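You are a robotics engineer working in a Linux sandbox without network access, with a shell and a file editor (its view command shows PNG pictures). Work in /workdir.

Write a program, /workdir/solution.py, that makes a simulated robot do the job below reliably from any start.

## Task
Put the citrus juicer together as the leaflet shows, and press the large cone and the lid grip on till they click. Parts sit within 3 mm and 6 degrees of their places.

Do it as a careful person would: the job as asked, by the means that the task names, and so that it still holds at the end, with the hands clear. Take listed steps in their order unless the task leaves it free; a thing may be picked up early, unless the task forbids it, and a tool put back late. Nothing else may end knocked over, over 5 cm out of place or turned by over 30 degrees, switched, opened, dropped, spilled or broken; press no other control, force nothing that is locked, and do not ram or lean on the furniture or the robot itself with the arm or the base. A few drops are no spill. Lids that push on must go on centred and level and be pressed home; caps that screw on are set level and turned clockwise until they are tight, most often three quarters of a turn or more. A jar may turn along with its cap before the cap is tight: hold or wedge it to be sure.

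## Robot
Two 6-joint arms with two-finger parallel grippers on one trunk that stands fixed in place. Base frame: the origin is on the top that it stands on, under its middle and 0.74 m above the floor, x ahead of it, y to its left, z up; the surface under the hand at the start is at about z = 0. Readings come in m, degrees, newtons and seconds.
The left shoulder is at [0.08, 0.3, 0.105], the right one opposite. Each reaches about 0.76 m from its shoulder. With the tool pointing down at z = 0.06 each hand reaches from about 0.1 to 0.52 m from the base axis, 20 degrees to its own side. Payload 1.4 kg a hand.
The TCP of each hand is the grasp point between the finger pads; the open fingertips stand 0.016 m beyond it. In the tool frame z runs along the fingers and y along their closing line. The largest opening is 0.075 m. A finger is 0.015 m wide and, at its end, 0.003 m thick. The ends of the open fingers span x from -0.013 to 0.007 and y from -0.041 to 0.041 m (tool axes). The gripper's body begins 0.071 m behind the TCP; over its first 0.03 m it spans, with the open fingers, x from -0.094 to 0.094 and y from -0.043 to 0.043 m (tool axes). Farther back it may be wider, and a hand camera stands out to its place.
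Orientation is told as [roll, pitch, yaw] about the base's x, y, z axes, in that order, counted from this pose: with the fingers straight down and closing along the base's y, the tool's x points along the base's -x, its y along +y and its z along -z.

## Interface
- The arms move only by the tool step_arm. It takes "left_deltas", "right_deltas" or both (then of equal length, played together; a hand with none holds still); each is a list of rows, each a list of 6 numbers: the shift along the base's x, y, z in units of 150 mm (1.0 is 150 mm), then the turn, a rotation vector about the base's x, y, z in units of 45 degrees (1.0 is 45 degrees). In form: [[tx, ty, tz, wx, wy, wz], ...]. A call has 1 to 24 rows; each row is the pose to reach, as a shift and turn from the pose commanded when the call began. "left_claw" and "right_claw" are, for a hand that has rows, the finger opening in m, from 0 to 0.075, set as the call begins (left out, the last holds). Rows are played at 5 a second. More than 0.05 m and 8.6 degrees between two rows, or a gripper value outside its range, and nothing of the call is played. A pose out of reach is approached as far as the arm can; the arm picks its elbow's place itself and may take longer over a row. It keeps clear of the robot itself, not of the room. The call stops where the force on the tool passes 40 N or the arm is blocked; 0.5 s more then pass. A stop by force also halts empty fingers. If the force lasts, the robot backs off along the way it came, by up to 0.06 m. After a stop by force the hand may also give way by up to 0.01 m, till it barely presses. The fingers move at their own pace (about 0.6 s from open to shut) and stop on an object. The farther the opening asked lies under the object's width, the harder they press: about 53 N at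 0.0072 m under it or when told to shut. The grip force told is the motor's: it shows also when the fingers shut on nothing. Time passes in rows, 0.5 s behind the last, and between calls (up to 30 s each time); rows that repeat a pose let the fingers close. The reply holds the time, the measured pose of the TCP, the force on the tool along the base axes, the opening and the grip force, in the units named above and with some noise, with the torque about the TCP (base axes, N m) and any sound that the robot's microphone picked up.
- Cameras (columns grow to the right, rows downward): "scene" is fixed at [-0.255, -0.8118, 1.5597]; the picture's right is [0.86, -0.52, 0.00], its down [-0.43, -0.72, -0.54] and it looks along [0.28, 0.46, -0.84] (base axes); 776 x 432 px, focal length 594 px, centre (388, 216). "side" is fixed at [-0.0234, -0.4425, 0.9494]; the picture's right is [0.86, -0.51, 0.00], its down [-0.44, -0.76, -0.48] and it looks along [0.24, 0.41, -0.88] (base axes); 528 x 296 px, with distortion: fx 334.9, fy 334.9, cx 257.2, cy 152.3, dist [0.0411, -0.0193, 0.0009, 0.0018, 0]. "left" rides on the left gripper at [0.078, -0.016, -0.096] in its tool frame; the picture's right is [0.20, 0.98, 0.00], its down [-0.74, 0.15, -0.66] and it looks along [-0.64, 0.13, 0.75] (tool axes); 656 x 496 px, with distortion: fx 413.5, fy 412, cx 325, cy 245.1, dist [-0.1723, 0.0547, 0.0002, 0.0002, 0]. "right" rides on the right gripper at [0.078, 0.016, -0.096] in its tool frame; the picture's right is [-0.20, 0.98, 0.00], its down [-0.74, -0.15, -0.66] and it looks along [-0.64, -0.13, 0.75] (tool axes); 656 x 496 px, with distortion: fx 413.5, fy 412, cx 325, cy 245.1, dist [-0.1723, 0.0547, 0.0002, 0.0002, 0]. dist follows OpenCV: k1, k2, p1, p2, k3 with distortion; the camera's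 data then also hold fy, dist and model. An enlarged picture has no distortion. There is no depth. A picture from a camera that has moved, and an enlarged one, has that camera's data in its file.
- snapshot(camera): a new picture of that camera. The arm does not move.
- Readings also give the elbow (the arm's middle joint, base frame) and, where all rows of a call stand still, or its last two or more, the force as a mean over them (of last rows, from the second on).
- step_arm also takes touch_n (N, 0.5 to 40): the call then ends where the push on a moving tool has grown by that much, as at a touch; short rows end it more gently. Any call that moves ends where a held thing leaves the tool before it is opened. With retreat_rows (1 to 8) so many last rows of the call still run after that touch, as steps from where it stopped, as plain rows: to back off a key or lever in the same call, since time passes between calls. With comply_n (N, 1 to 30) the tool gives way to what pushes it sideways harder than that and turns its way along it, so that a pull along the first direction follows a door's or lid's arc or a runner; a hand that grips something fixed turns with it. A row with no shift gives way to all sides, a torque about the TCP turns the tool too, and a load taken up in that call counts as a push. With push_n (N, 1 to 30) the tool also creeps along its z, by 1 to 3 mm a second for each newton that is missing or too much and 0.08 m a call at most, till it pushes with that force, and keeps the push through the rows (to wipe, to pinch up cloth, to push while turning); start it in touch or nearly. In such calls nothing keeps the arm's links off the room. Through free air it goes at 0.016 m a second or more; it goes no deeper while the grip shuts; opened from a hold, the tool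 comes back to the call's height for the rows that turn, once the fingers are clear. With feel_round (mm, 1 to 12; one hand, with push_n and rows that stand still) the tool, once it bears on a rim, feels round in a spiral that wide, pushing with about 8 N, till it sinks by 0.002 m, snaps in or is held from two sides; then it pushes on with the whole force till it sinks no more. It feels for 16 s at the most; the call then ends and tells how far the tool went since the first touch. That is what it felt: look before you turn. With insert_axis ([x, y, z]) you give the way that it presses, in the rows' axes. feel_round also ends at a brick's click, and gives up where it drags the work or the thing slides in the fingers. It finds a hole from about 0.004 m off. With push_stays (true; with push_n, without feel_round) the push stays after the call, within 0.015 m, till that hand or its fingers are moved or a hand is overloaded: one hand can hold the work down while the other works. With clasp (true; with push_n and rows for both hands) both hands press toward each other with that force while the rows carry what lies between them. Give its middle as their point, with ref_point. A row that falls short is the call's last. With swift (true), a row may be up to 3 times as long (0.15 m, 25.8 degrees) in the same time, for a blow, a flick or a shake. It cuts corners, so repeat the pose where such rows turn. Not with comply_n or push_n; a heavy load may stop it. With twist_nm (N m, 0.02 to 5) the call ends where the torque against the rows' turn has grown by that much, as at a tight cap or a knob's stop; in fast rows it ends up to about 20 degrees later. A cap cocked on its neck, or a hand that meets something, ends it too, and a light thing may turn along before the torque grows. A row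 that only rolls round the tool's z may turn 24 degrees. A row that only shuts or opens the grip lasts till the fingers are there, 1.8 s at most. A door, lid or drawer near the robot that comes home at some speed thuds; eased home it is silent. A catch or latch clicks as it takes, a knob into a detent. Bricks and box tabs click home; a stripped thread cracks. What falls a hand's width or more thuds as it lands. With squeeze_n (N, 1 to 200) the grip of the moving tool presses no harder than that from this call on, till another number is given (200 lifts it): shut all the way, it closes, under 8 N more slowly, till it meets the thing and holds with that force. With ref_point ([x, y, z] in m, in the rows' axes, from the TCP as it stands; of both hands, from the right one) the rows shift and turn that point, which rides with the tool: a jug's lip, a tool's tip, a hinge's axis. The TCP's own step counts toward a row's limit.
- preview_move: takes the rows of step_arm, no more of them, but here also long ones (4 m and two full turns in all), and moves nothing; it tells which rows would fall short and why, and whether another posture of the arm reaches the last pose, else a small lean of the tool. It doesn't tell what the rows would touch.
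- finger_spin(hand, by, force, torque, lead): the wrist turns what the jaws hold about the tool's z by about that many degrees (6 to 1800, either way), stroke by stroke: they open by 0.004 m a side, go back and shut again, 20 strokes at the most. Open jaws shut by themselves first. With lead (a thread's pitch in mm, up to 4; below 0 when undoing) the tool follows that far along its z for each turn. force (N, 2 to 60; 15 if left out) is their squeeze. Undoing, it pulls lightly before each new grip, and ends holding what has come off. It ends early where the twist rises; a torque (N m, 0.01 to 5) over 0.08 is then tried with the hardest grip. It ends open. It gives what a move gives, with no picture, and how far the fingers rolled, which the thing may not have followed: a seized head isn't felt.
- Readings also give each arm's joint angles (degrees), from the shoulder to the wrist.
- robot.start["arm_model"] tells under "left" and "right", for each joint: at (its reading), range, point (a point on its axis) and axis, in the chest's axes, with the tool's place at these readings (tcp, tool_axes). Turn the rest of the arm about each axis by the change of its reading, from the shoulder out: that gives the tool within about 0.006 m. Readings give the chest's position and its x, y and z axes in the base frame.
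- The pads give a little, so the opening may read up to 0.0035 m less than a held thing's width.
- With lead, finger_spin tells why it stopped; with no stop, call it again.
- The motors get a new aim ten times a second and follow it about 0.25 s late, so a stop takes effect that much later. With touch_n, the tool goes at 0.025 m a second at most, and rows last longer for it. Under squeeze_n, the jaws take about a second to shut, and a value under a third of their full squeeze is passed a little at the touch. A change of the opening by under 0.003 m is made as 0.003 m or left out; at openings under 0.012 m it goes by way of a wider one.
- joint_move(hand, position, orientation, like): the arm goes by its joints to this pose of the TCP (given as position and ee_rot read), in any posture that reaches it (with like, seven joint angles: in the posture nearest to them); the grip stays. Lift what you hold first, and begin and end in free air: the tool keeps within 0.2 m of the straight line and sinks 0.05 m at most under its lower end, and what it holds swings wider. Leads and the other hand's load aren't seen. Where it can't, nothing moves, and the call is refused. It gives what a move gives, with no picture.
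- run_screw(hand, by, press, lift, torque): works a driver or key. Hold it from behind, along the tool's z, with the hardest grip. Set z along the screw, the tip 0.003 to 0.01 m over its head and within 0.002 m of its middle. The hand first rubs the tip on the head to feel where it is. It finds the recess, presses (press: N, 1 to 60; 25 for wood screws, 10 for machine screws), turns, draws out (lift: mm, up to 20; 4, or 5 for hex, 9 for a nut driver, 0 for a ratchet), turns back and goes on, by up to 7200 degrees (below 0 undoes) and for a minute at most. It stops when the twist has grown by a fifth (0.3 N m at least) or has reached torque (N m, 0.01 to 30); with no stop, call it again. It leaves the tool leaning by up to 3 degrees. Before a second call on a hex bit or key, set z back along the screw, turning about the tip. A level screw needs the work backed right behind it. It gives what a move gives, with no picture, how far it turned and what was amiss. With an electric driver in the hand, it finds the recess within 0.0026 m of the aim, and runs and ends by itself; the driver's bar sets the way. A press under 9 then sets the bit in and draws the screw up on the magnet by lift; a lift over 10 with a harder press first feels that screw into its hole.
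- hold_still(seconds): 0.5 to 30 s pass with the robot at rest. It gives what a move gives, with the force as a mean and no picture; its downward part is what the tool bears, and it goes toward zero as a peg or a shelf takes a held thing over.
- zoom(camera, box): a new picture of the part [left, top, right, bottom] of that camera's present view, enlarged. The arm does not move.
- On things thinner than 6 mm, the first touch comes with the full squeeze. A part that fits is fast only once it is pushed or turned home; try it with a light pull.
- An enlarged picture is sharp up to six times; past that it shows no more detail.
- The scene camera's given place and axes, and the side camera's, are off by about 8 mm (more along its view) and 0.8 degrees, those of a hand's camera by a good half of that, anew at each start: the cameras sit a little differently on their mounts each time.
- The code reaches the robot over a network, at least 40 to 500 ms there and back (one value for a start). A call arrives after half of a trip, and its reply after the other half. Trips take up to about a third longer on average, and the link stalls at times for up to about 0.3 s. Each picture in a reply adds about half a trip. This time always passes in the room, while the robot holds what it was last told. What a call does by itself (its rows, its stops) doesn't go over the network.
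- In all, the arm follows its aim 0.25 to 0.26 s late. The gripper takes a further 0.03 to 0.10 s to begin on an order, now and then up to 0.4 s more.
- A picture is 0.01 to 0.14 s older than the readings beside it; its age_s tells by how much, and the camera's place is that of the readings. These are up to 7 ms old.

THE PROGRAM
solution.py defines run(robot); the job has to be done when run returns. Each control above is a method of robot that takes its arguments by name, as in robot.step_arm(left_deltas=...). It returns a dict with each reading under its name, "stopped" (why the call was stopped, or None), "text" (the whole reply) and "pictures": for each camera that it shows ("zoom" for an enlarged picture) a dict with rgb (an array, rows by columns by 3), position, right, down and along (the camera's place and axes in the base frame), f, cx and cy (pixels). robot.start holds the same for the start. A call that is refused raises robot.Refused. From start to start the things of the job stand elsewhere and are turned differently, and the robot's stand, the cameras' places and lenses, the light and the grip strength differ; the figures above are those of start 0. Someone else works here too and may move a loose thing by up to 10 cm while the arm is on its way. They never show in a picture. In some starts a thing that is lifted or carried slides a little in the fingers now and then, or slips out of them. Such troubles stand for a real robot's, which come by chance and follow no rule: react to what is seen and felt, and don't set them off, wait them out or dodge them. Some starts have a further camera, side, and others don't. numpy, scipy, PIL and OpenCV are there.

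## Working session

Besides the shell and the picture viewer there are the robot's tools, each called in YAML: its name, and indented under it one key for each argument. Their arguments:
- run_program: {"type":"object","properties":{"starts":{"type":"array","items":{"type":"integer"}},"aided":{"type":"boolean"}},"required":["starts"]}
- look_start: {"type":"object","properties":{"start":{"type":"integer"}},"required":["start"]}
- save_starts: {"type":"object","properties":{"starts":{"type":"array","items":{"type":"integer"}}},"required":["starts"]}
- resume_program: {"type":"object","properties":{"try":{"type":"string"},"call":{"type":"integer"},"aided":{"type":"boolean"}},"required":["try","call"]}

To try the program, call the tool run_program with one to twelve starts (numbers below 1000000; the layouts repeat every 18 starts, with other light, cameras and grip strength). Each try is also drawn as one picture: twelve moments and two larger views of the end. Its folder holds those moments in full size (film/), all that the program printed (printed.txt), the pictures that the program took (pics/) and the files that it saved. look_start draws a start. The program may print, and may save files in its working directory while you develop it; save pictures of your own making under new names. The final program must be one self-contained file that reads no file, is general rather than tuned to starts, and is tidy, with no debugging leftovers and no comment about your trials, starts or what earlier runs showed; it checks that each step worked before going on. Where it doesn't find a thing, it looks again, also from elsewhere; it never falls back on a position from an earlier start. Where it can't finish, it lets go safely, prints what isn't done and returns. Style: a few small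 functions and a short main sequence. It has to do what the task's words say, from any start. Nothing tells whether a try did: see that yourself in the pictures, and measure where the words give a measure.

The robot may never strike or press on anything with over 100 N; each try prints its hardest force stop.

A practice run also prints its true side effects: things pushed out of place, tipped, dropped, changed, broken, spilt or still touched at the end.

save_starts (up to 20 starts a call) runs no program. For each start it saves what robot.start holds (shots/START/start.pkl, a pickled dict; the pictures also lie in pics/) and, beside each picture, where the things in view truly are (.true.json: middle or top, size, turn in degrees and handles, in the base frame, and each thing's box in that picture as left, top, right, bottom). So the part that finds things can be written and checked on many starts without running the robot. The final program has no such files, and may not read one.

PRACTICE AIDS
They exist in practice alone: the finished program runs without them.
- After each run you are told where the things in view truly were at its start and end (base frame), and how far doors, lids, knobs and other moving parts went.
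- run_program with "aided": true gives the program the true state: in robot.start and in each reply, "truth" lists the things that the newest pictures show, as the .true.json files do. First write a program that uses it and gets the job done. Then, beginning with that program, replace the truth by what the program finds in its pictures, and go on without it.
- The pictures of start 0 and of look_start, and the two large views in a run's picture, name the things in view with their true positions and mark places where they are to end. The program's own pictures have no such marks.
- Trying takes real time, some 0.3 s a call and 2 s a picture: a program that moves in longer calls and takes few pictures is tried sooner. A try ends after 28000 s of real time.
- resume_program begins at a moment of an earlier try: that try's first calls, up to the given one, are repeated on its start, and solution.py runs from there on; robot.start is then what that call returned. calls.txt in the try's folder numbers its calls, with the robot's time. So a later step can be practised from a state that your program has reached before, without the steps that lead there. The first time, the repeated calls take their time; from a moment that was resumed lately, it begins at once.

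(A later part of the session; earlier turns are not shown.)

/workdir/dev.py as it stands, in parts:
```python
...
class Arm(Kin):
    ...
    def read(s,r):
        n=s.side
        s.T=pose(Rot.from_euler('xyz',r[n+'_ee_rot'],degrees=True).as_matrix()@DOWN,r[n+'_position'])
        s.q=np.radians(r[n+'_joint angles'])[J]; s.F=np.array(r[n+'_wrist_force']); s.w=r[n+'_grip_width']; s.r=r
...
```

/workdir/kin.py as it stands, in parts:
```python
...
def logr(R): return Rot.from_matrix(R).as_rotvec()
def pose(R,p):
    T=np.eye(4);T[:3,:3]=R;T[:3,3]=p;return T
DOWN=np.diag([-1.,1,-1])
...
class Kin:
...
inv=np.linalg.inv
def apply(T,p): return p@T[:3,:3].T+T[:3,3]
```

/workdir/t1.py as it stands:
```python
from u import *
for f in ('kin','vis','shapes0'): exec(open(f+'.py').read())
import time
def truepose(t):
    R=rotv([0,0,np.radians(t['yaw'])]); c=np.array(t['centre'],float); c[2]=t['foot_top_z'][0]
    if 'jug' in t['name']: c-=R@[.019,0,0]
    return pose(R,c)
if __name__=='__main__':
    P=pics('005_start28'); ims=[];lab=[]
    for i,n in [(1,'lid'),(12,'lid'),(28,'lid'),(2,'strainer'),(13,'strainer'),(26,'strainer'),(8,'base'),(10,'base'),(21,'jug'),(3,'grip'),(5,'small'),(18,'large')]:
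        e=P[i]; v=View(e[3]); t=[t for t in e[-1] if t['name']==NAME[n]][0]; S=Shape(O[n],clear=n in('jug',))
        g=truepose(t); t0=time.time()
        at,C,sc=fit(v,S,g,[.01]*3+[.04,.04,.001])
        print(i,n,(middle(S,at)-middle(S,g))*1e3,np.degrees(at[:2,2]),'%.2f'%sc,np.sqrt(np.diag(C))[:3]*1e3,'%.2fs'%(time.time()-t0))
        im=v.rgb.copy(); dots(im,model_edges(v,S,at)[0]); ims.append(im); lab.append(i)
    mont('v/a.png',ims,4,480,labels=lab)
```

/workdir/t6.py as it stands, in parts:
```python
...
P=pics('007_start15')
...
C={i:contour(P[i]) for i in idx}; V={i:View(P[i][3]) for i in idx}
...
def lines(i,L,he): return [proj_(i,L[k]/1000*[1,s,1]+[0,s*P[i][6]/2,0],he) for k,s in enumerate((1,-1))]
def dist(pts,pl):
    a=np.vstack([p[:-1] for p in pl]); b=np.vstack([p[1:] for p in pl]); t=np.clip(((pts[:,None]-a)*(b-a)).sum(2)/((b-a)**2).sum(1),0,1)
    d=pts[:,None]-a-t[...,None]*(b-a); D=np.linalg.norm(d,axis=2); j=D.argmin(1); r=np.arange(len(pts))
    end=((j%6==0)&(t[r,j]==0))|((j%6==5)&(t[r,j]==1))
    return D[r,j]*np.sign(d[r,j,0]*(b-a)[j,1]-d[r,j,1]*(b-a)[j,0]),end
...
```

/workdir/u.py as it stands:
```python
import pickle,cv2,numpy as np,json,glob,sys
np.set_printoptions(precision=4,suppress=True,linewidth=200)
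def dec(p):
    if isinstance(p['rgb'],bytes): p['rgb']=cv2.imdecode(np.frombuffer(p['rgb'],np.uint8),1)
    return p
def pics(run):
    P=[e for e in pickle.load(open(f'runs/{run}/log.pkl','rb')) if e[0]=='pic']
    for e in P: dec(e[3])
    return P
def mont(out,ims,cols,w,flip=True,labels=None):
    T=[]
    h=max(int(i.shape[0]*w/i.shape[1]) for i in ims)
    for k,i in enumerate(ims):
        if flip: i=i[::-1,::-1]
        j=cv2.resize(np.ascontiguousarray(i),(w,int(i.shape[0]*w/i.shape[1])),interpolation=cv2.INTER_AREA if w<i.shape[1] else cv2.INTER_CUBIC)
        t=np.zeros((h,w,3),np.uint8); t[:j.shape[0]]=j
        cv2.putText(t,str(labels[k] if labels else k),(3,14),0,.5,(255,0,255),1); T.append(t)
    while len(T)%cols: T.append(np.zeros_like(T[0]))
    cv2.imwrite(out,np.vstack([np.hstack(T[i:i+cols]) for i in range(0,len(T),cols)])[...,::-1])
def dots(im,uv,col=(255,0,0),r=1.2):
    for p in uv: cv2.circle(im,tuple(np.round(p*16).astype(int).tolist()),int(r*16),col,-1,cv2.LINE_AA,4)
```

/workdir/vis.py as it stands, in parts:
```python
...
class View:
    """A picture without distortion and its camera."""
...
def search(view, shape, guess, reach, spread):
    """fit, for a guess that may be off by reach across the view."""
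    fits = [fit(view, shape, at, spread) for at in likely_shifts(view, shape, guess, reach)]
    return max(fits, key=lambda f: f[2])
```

```bash
cd /workdir; cat > t7.py <<'E'
exec(open('t6.py').read().split('SL=')[0])
idx=(1,3,11,13,0,2,10,12,5,15)
B0=np.array([[7,17.5,-38],[5.8,7.7,-11.6],[5.7,2,15.7],[5.7,0,16],[-5.5,0,16],[-17,0,0],[-36,0,-35]])
SL=np.array([[5,4,.01],[1,1,1],[.5,1,.1],[.5,.3,.1],[1,.3,.5],[5,.5,5],[8,1,.01]])
def unpack(x):
    L=np.array([B0+x[:21].reshape(7,3)*SL]*2); L[1]+=x[21:42].reshape(7,3)*SL*np.array([1,.3,.1,.1,.3,1,1])[:,None]
    H={}
    for s,i,d,o in (('left',0,[-4,-6,5.5],42),('right',10,[3.5,-.7,-4.2],48)):
        cam=inv(P[i][4])@V[i].pose; H[s]=np.r_[-cam[:3,:3].T@np.array(d)/1e3,0,0,0]+x[o:o+6]*np.r_[[.002]*3,[.005]*3]
    return L,H
x=np.zeros(54)
for gate,fs in ((12,4),(8,2),(4,1),(3,.5),(2,.3)):
    L,H=unpack(x); sel={}
    for i in idx:
        d,end=dist(C[i],lines(i,L,H[P[i][1]])); sel[i]=C[i][(abs(d)<gate)&~end]
        if i in (5,15):
            pl=lines(i,L,H[P[i][1]]); sel[i]=sel[i][abs(dist(sel[i],[np.vstack([p[:3]]+[p[2]+j*1e-3 for j in range(1,5)]) for p in pl])[0])<gate]
    def res(x):
        L,H=unpack(x); r=np.concatenate([dist(sel[i],lines(i,L,H[P[i][1]]))[0] for i in idx])/fs
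        return np.r_[r/np.sqrt(1+r*r)**.5*.15,x]
    x=least_squares(res,x,max_nfev=25).x; r=res(x)[:-54]*fs/.15; print(gate,len(r),r.std())
L,H=unpack(x); print(L.round(1)); print({k:np.r_[h[:3]*1e3,np.degrees(h[3:])].round(2) for k,h in H.items()}); pickle.dump(L,open('finger2.pkl','wb'))
ims=[]
for i in (1,3,11,13,0,10):
    im=P[i][3]['rgb'].copy()
    for p in lines(i,L,H[P[i][1]]): cv2.polylines(im,[np.round(p*16).astype(np.int32)],False,(0,255,0),1,cv2.LINE_AA,4); dots(im,p,r=2)
    ims.append(im)
mont('v/a.png',ims,3,450)
# mean hand-eye over all starts
class Lines(Shape):
    def __init__(s,L,w):
        ls=[(a,b) for k,sg in enumerate((1,-1)) for p in [L[k]*[1,sg,1]+[0,sg*w/2,0]] for a,b in zip(p,p[1:])]
        super().__init__([(0,0,0),(0.1,0.1,0)],ls,True); s.radius=.02
def undist(p):
    K=np.array([[p['f'],0,p['cx']-.5],[0,p['fy'],p['cy']-.5],[0,0,1]]); N=K.copy(); N[1,1]=N[0,0]
    return dict(p,rgb=cv2.undistort(p['rgb'],K,np.array(p['dist']),None,N))
S=Lines(L,75); R=[]
for n in range(18):
    st=pickle.load(open(f'shots/{n}/start.pkl','rb'))
    for side in ('left','right'):
        v=View(undist(st['pictures'][side])); T=pose(Rot.from_euler('xyz',st[side+'_ee_rot'],degrees=True).as_matrix()@DOWN,st[side+'_position'])
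        at,Cv,sc=search(v,S,T,.015,[.005]*3+[.005]*3); R.append(np.r_[(inv(T)@at)[:3,3]*1e3,np.degrees(logr((inv(T)@at)[:3,:3])),sc])
R=np.array(R); print(R.round(1)[:10]); g=R[:,6]>.6; print(g.sum(),R[g].mean(0),R[g].std(0))
E
python t7.py
```

```text
12 3121 0.8896215945515208
8 3178 0.6256027277245865
4 3193 0.47904580067424835
3 3207 0.37664248718167836
2 3202 0.3067571590065248
[[[  6.1  18.7 -38. ]
  [  6.2   7.6 -11.7]
  [  5.9   2.8  15.7]
  [  5.5   0.2  16. ]
  [ -5.4   0.2  15.9]
  [-17.9   0.1   1.5]
  [-49.4   2.  -35. ]]

 [[  6.9  17.9 -38. ]
  [  6.2   7.5 -11.7]
  [  5.9   2.8  15.7]
  [  5.5   0.2  16. ]
  [ -5.3   0.2  15.9]
  [-18.5   0.3   1.6]
  [-50.3   2.4 -35. ]]]
{'left': array([ 6.95,  0.77, -5.9 , -0.22, -0.18,  0.13]), 'right': array([ 1.38,  0.15,  6.35,  0.22, -0.14,  0.16])}
[[-3.9 -4.3  2.1  0.1 -0.  -0.1  0.9]
 [-1.9  2.   5.5  0.  -0.1 -0.   1. ]
 [ 1.5 -2.  -8.9  0.4 -0.2 -0.4  0.9]
 [ 0.5 -4.8 -0.7 -0.2  0.1  0.   1. ]
 [-4.3  1.2  0.7 -0.1 -0.1 -0.1  0.9]
 [-2.2 -0.1  3.8 -0.  -0.2 -0.1  0.9]
 [-5.8 -1.7 -0.2  0.1 -0.2 -0.1  1. ]
 [ 6.5  0.5 -6.2  0.3  0.2 -0.2  1. ]
 [ 5.9 -0.3  0.1 -0.2  0.3  0.1  0.9]
 [-2.8  1.5 -1.8  0.1 -0.1 -0.1  0.9]]
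36 [ 0.6228 -0.836  -0.6347 -0.04    0.0072 -0.0236  0.9392] [4.3355 3.2771 4.1279 0.1748 0.132  0.1428 0.0285]
```

View /workdir/v/a.png

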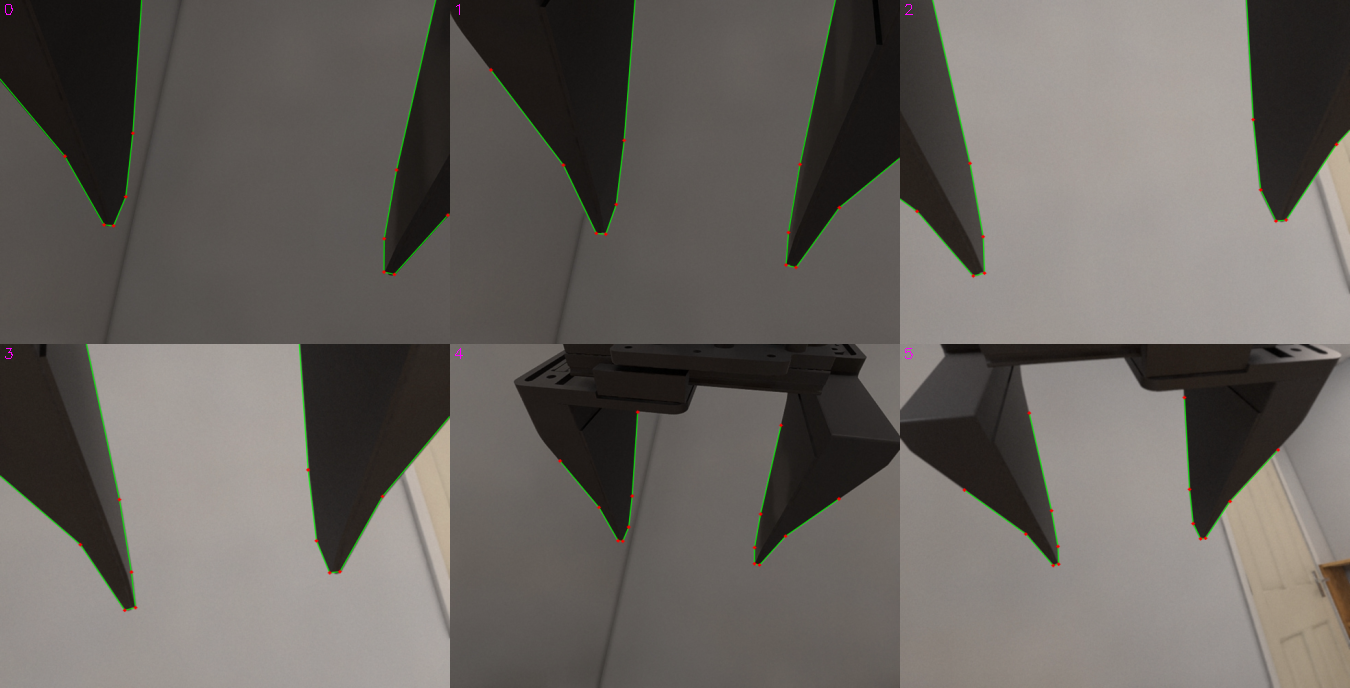

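```bash
cd /workdir
cat > t8.py <<'E'
from t1 import *
st=pickle.load(open('shots/0/start.pkl','rb')); k=Kin(st,'left')
print(np.degrees(k.at),np.degrees(k.rng).T); print(k.pt); print(k.ax); print('in tool',apply(inv(k.T0),k.pt)); print(k.ax@k.T0[:3,:3]); print(st.keys())
P=pics('007_start15')
def gam(i): return (255*(i/255.)**.6).astype(np.uint8)
Q=pickle.load(open('runs/005_start28/log.pkl','rb')); print([ (e[0],e[1],e[2]) for e in Q if e[0]=='spic'])
ims=[gam(P[20][3]['rgb'])[::-1,::-1]]
for n in (2,9,13,6,11):
    s=pickle.load(open(f'shots/{n}/start.pkl','rb')); p=s['pictures'].get('side',s['pictures']['scene']); ims.append(gam(p['rgb']))
mont('v/a.png',ims,3,600,flip=False)
E
python t8.py
```

```text
[ 0.51 25.13 76.41 79.1  89.24  0.74] [[-148.  -88.    2.  -88.    2. -118.]
 [ 173.  118.  175.   88.  178.  118.]]
[[0.0601 0.2999 0.0642]
 [0.0801 0.2997 0.1051]
 [0.1922 0.2987 0.3441]
 [0.4442 0.2965 0.3539]
 [0.4829 0.2961 0.2795]
 [0.443  0.296  0.2446]]
[[ 0.      0.     -1.    ]
 [ 0.0089  1.      0.    ]
 [ 0.0089  1.      0.    ]
 [ 0.0089  1.      0.    ]
 [ 0.9999 -0.0089 -0.0111]
 [ 0.0112  0.0131  0.9999]]
in tool [[ 0.3369  0.0079  0.0536]
 [ 0.3174  0.007   0.0125]
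 [ 0.2079  0.0024 -0.2277]
 [-0.0439 -0.0009 -0.2403]
 [-0.0834 -0.0005 -0.1664]
 [-0.0439  0.     -0.131 ]]
[[-0.0112  0.0131  0.9999]
 [-0.0129  0.9998 -0.0132]
 [-0.0129  0.9998 -0.0132]
 [-0.0129  0.9998 -0.0132]
 [-0.9999 -0.0129  0.    ]
 [-0.     -0.     -1.    ]]
dict_keys(['stopped', 'text', 't', 'left_position', 'left_ee_rot', 'left_wrist_force', 'left_torque', 'left_grip_width', 'left_grasp_force', 'left_joint angles', 'left_elbow', 'right_position', 'right_ee_rot', 'right_wrist_force', 'right_torque', 'right_grip_width', 'right_grasp_force', 'right_joint angles', 'right_elbow', 'chest position', 'chest axes', 'pictures', 'arm_model'])
[]
```

View /workdir/v/a.png

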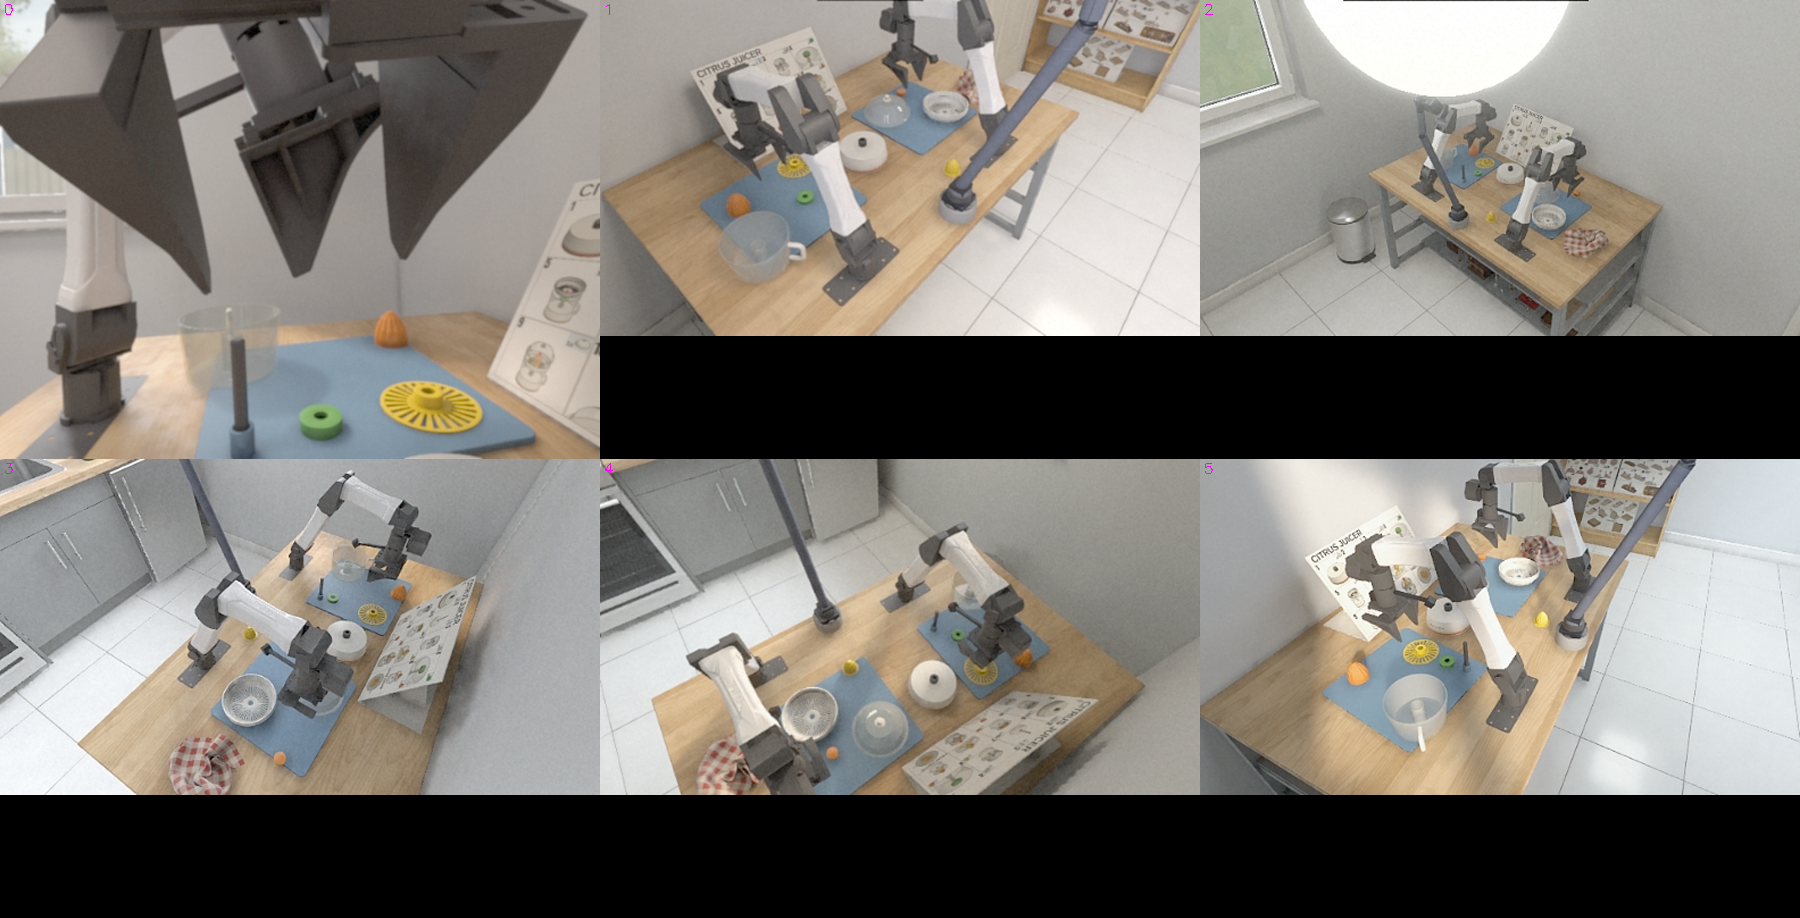

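```bash
cd /workdir; cat > t8.py <<'E'
from u import *
import scipy; print(scipy.__version__,np.__version__,cv2.__version__,sys.version)
for n in range(18):
    T={}
    for f in glob.glob(f'shots/{n}/pics/*.true.json'):
        for t in json.load(open(f))['things']: T[t['name']]=t
    l=T.get('juicer leaflet'); k=T.get('red napkin'); print(n,l and (l['centre'],l['size'],l['yaw'],l['tilt']),T['juicer motor base']['centre'][:2],k and k['centre'],[x for x in T if x not in ('juicer leaflet','red napkin','blue drying board') and len(T)>13])
st=pickle.load(open('shots/0/start.pkl','rb')); p=st['pictures']['left']; print({k:v for k,v in p.items() if k!='rgb'})
P=pics('006_start12'); print({k:v for k,v in P[1][3].items() if k!='rgb'})
def gam(i): return (255*(i/255.)**.6).astype(np.uint8)
ims=[]
for r in ('006_start12','006_start7','006_start15'):
    ims+=[gam(e[3]['rgb']) for e in pics(r) if e[2]=='drive shaft z']
mont('v/a.png',ims,3,520)
E
python t8.py
```

```text
1.16.1 2.3.5 4.12.0 3.13.15 (main, Aug  5 2026, 12:25:43) [GCC 15.3.0]
0 ([0.669, -0.011, 0.133], [0.42, 0.193, 0.265], -90.0, 0) [0.399, -0.002] [0.308, -0.572, 0.021] []
1 ([0.665, -0.033, 0.133], [0.42, 0.193, 0.265], -93.0, 0) [0.395, 0.005] [0.308, -0.572, 0.021] []
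2 ([0.672, 0.073, 0.133], [0.42, 0.193, 0.265], -91.0, 0) [0.341, 0.015] [0.308, -0.572, 0.021] []
3 ([0.612, -0.014, 0.133], [0.42, 0.193, 0.265], -89.0, 0) [0.332, -0.038] [0.258, -0.622, 0.021] []
4 ([0.653, -0.013, 0.133], [0.42, 0.193, 0.265], -90.0, 0) [0.364, -0.011] [0.308, -0.572, 0.021] []
5 ([0.669, 0.004, 0.133], [0.42, 0.193, 0.265], -88.0, 0) [0.409, 0.009] [0.308, -0.572, 0.021] []
6 ([0.655, 0.132, 0.133], [0.42, 0.193, 0.265], -92.0, 0) [0.411, 0.145] [0.308, -0.472, 0.021] []
7 ([0.658, 0.053, 0.133], [0.42, 0.193, 0.265], -92.0, 0) [0.372, 0.056] [0.308, -0.522, 0.021] []
8 ([0.663, -0.079, 0.133], [0.42, 0.193, 0.265], -90.0, 0) [0.36, -0.098] [0.308, -0.672, 0.021] []
9 ([0.676, 0.092, 0.133], [0.42, 0.193, 0.265], -91.0, 0) [0.444, 0.066] [0.308, -0.522, 0.021] []
10 ([0.66, 0.022, 0.133], [0.42, 0.193, 0.265], -92.0, 0) [0.459, 0.004] [0.308, -0.572, 0.021] []
11 ([0.668, 0.095, 0.133], [0.42, 0.193, 0.265], -88.0, 0) [0.392, 0.1] [0.308, -0.472, 0.021] []
12 ([0.665, -0.027, 0.133], [0.42, 0.193, 0.265], -88.0, 0) [0.337, -0.003] [0.308, -0.572, 0.021] []
13 ([0.652, 0.045, 0.133], [0.42, 0.193, 0.265], -90.0, 0) [0.43, 0.009] [0.308, -0.572, 0.021] []
14 ([0.654, 0.223, 0.133], [0.42, 0.193, 0.265], -92.0, 0) [0.326, 0.215] [0.308, -0.372, 0.021] []
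15 ([0.674, 0.064, 0.133], [0.42, 0.193, 0.265], -89.0, 0) [0.384, 0.007] [0.308, -0.572, 0.021] []
16 ([0.665, 0.123, 0.133], [0.42, 0.193, 0.265], -93.0, 0) [0.385, 0.097] [0.308, -0.472, 0.021] []
17 ([0.66, 0.03, 0.133], [0.42, 0.193, 0.265], -91.0, 0) [0.404, 0.005] [0.308, -0.572, 0.021] []
{'position': array([0.3208, 0.2796, 0.2121]), 'right': array([-0.2078,  0.9781, -0.0123]), 'down': array([0.7444, 0.1663, 0.6467]), 'along': array([ 0.6346,  0.1252, -0.7627]), 'f': 413.5, 'cx': 325.0, 'cy': 245.1, 'fy': 412.0, 'dist': array([-0.1723,  0.0547,  0.0002,  0.0002,  0.    ]), 'model': 'radial', 'age_s': 0.049}
{'position': array([0.1452, 0.0865, 0.2423]), 'right': array([-0.6164,  0.7811, -0.0993]), 'down': array([0.3507, 0.3853, 0.8535]), 'along': array([ 0.705 ,  0.4914, -0.5115]), 'f': 514.0, 'cx': 306.2, 'cy': 366.0, 'age_s': 0.019}
```

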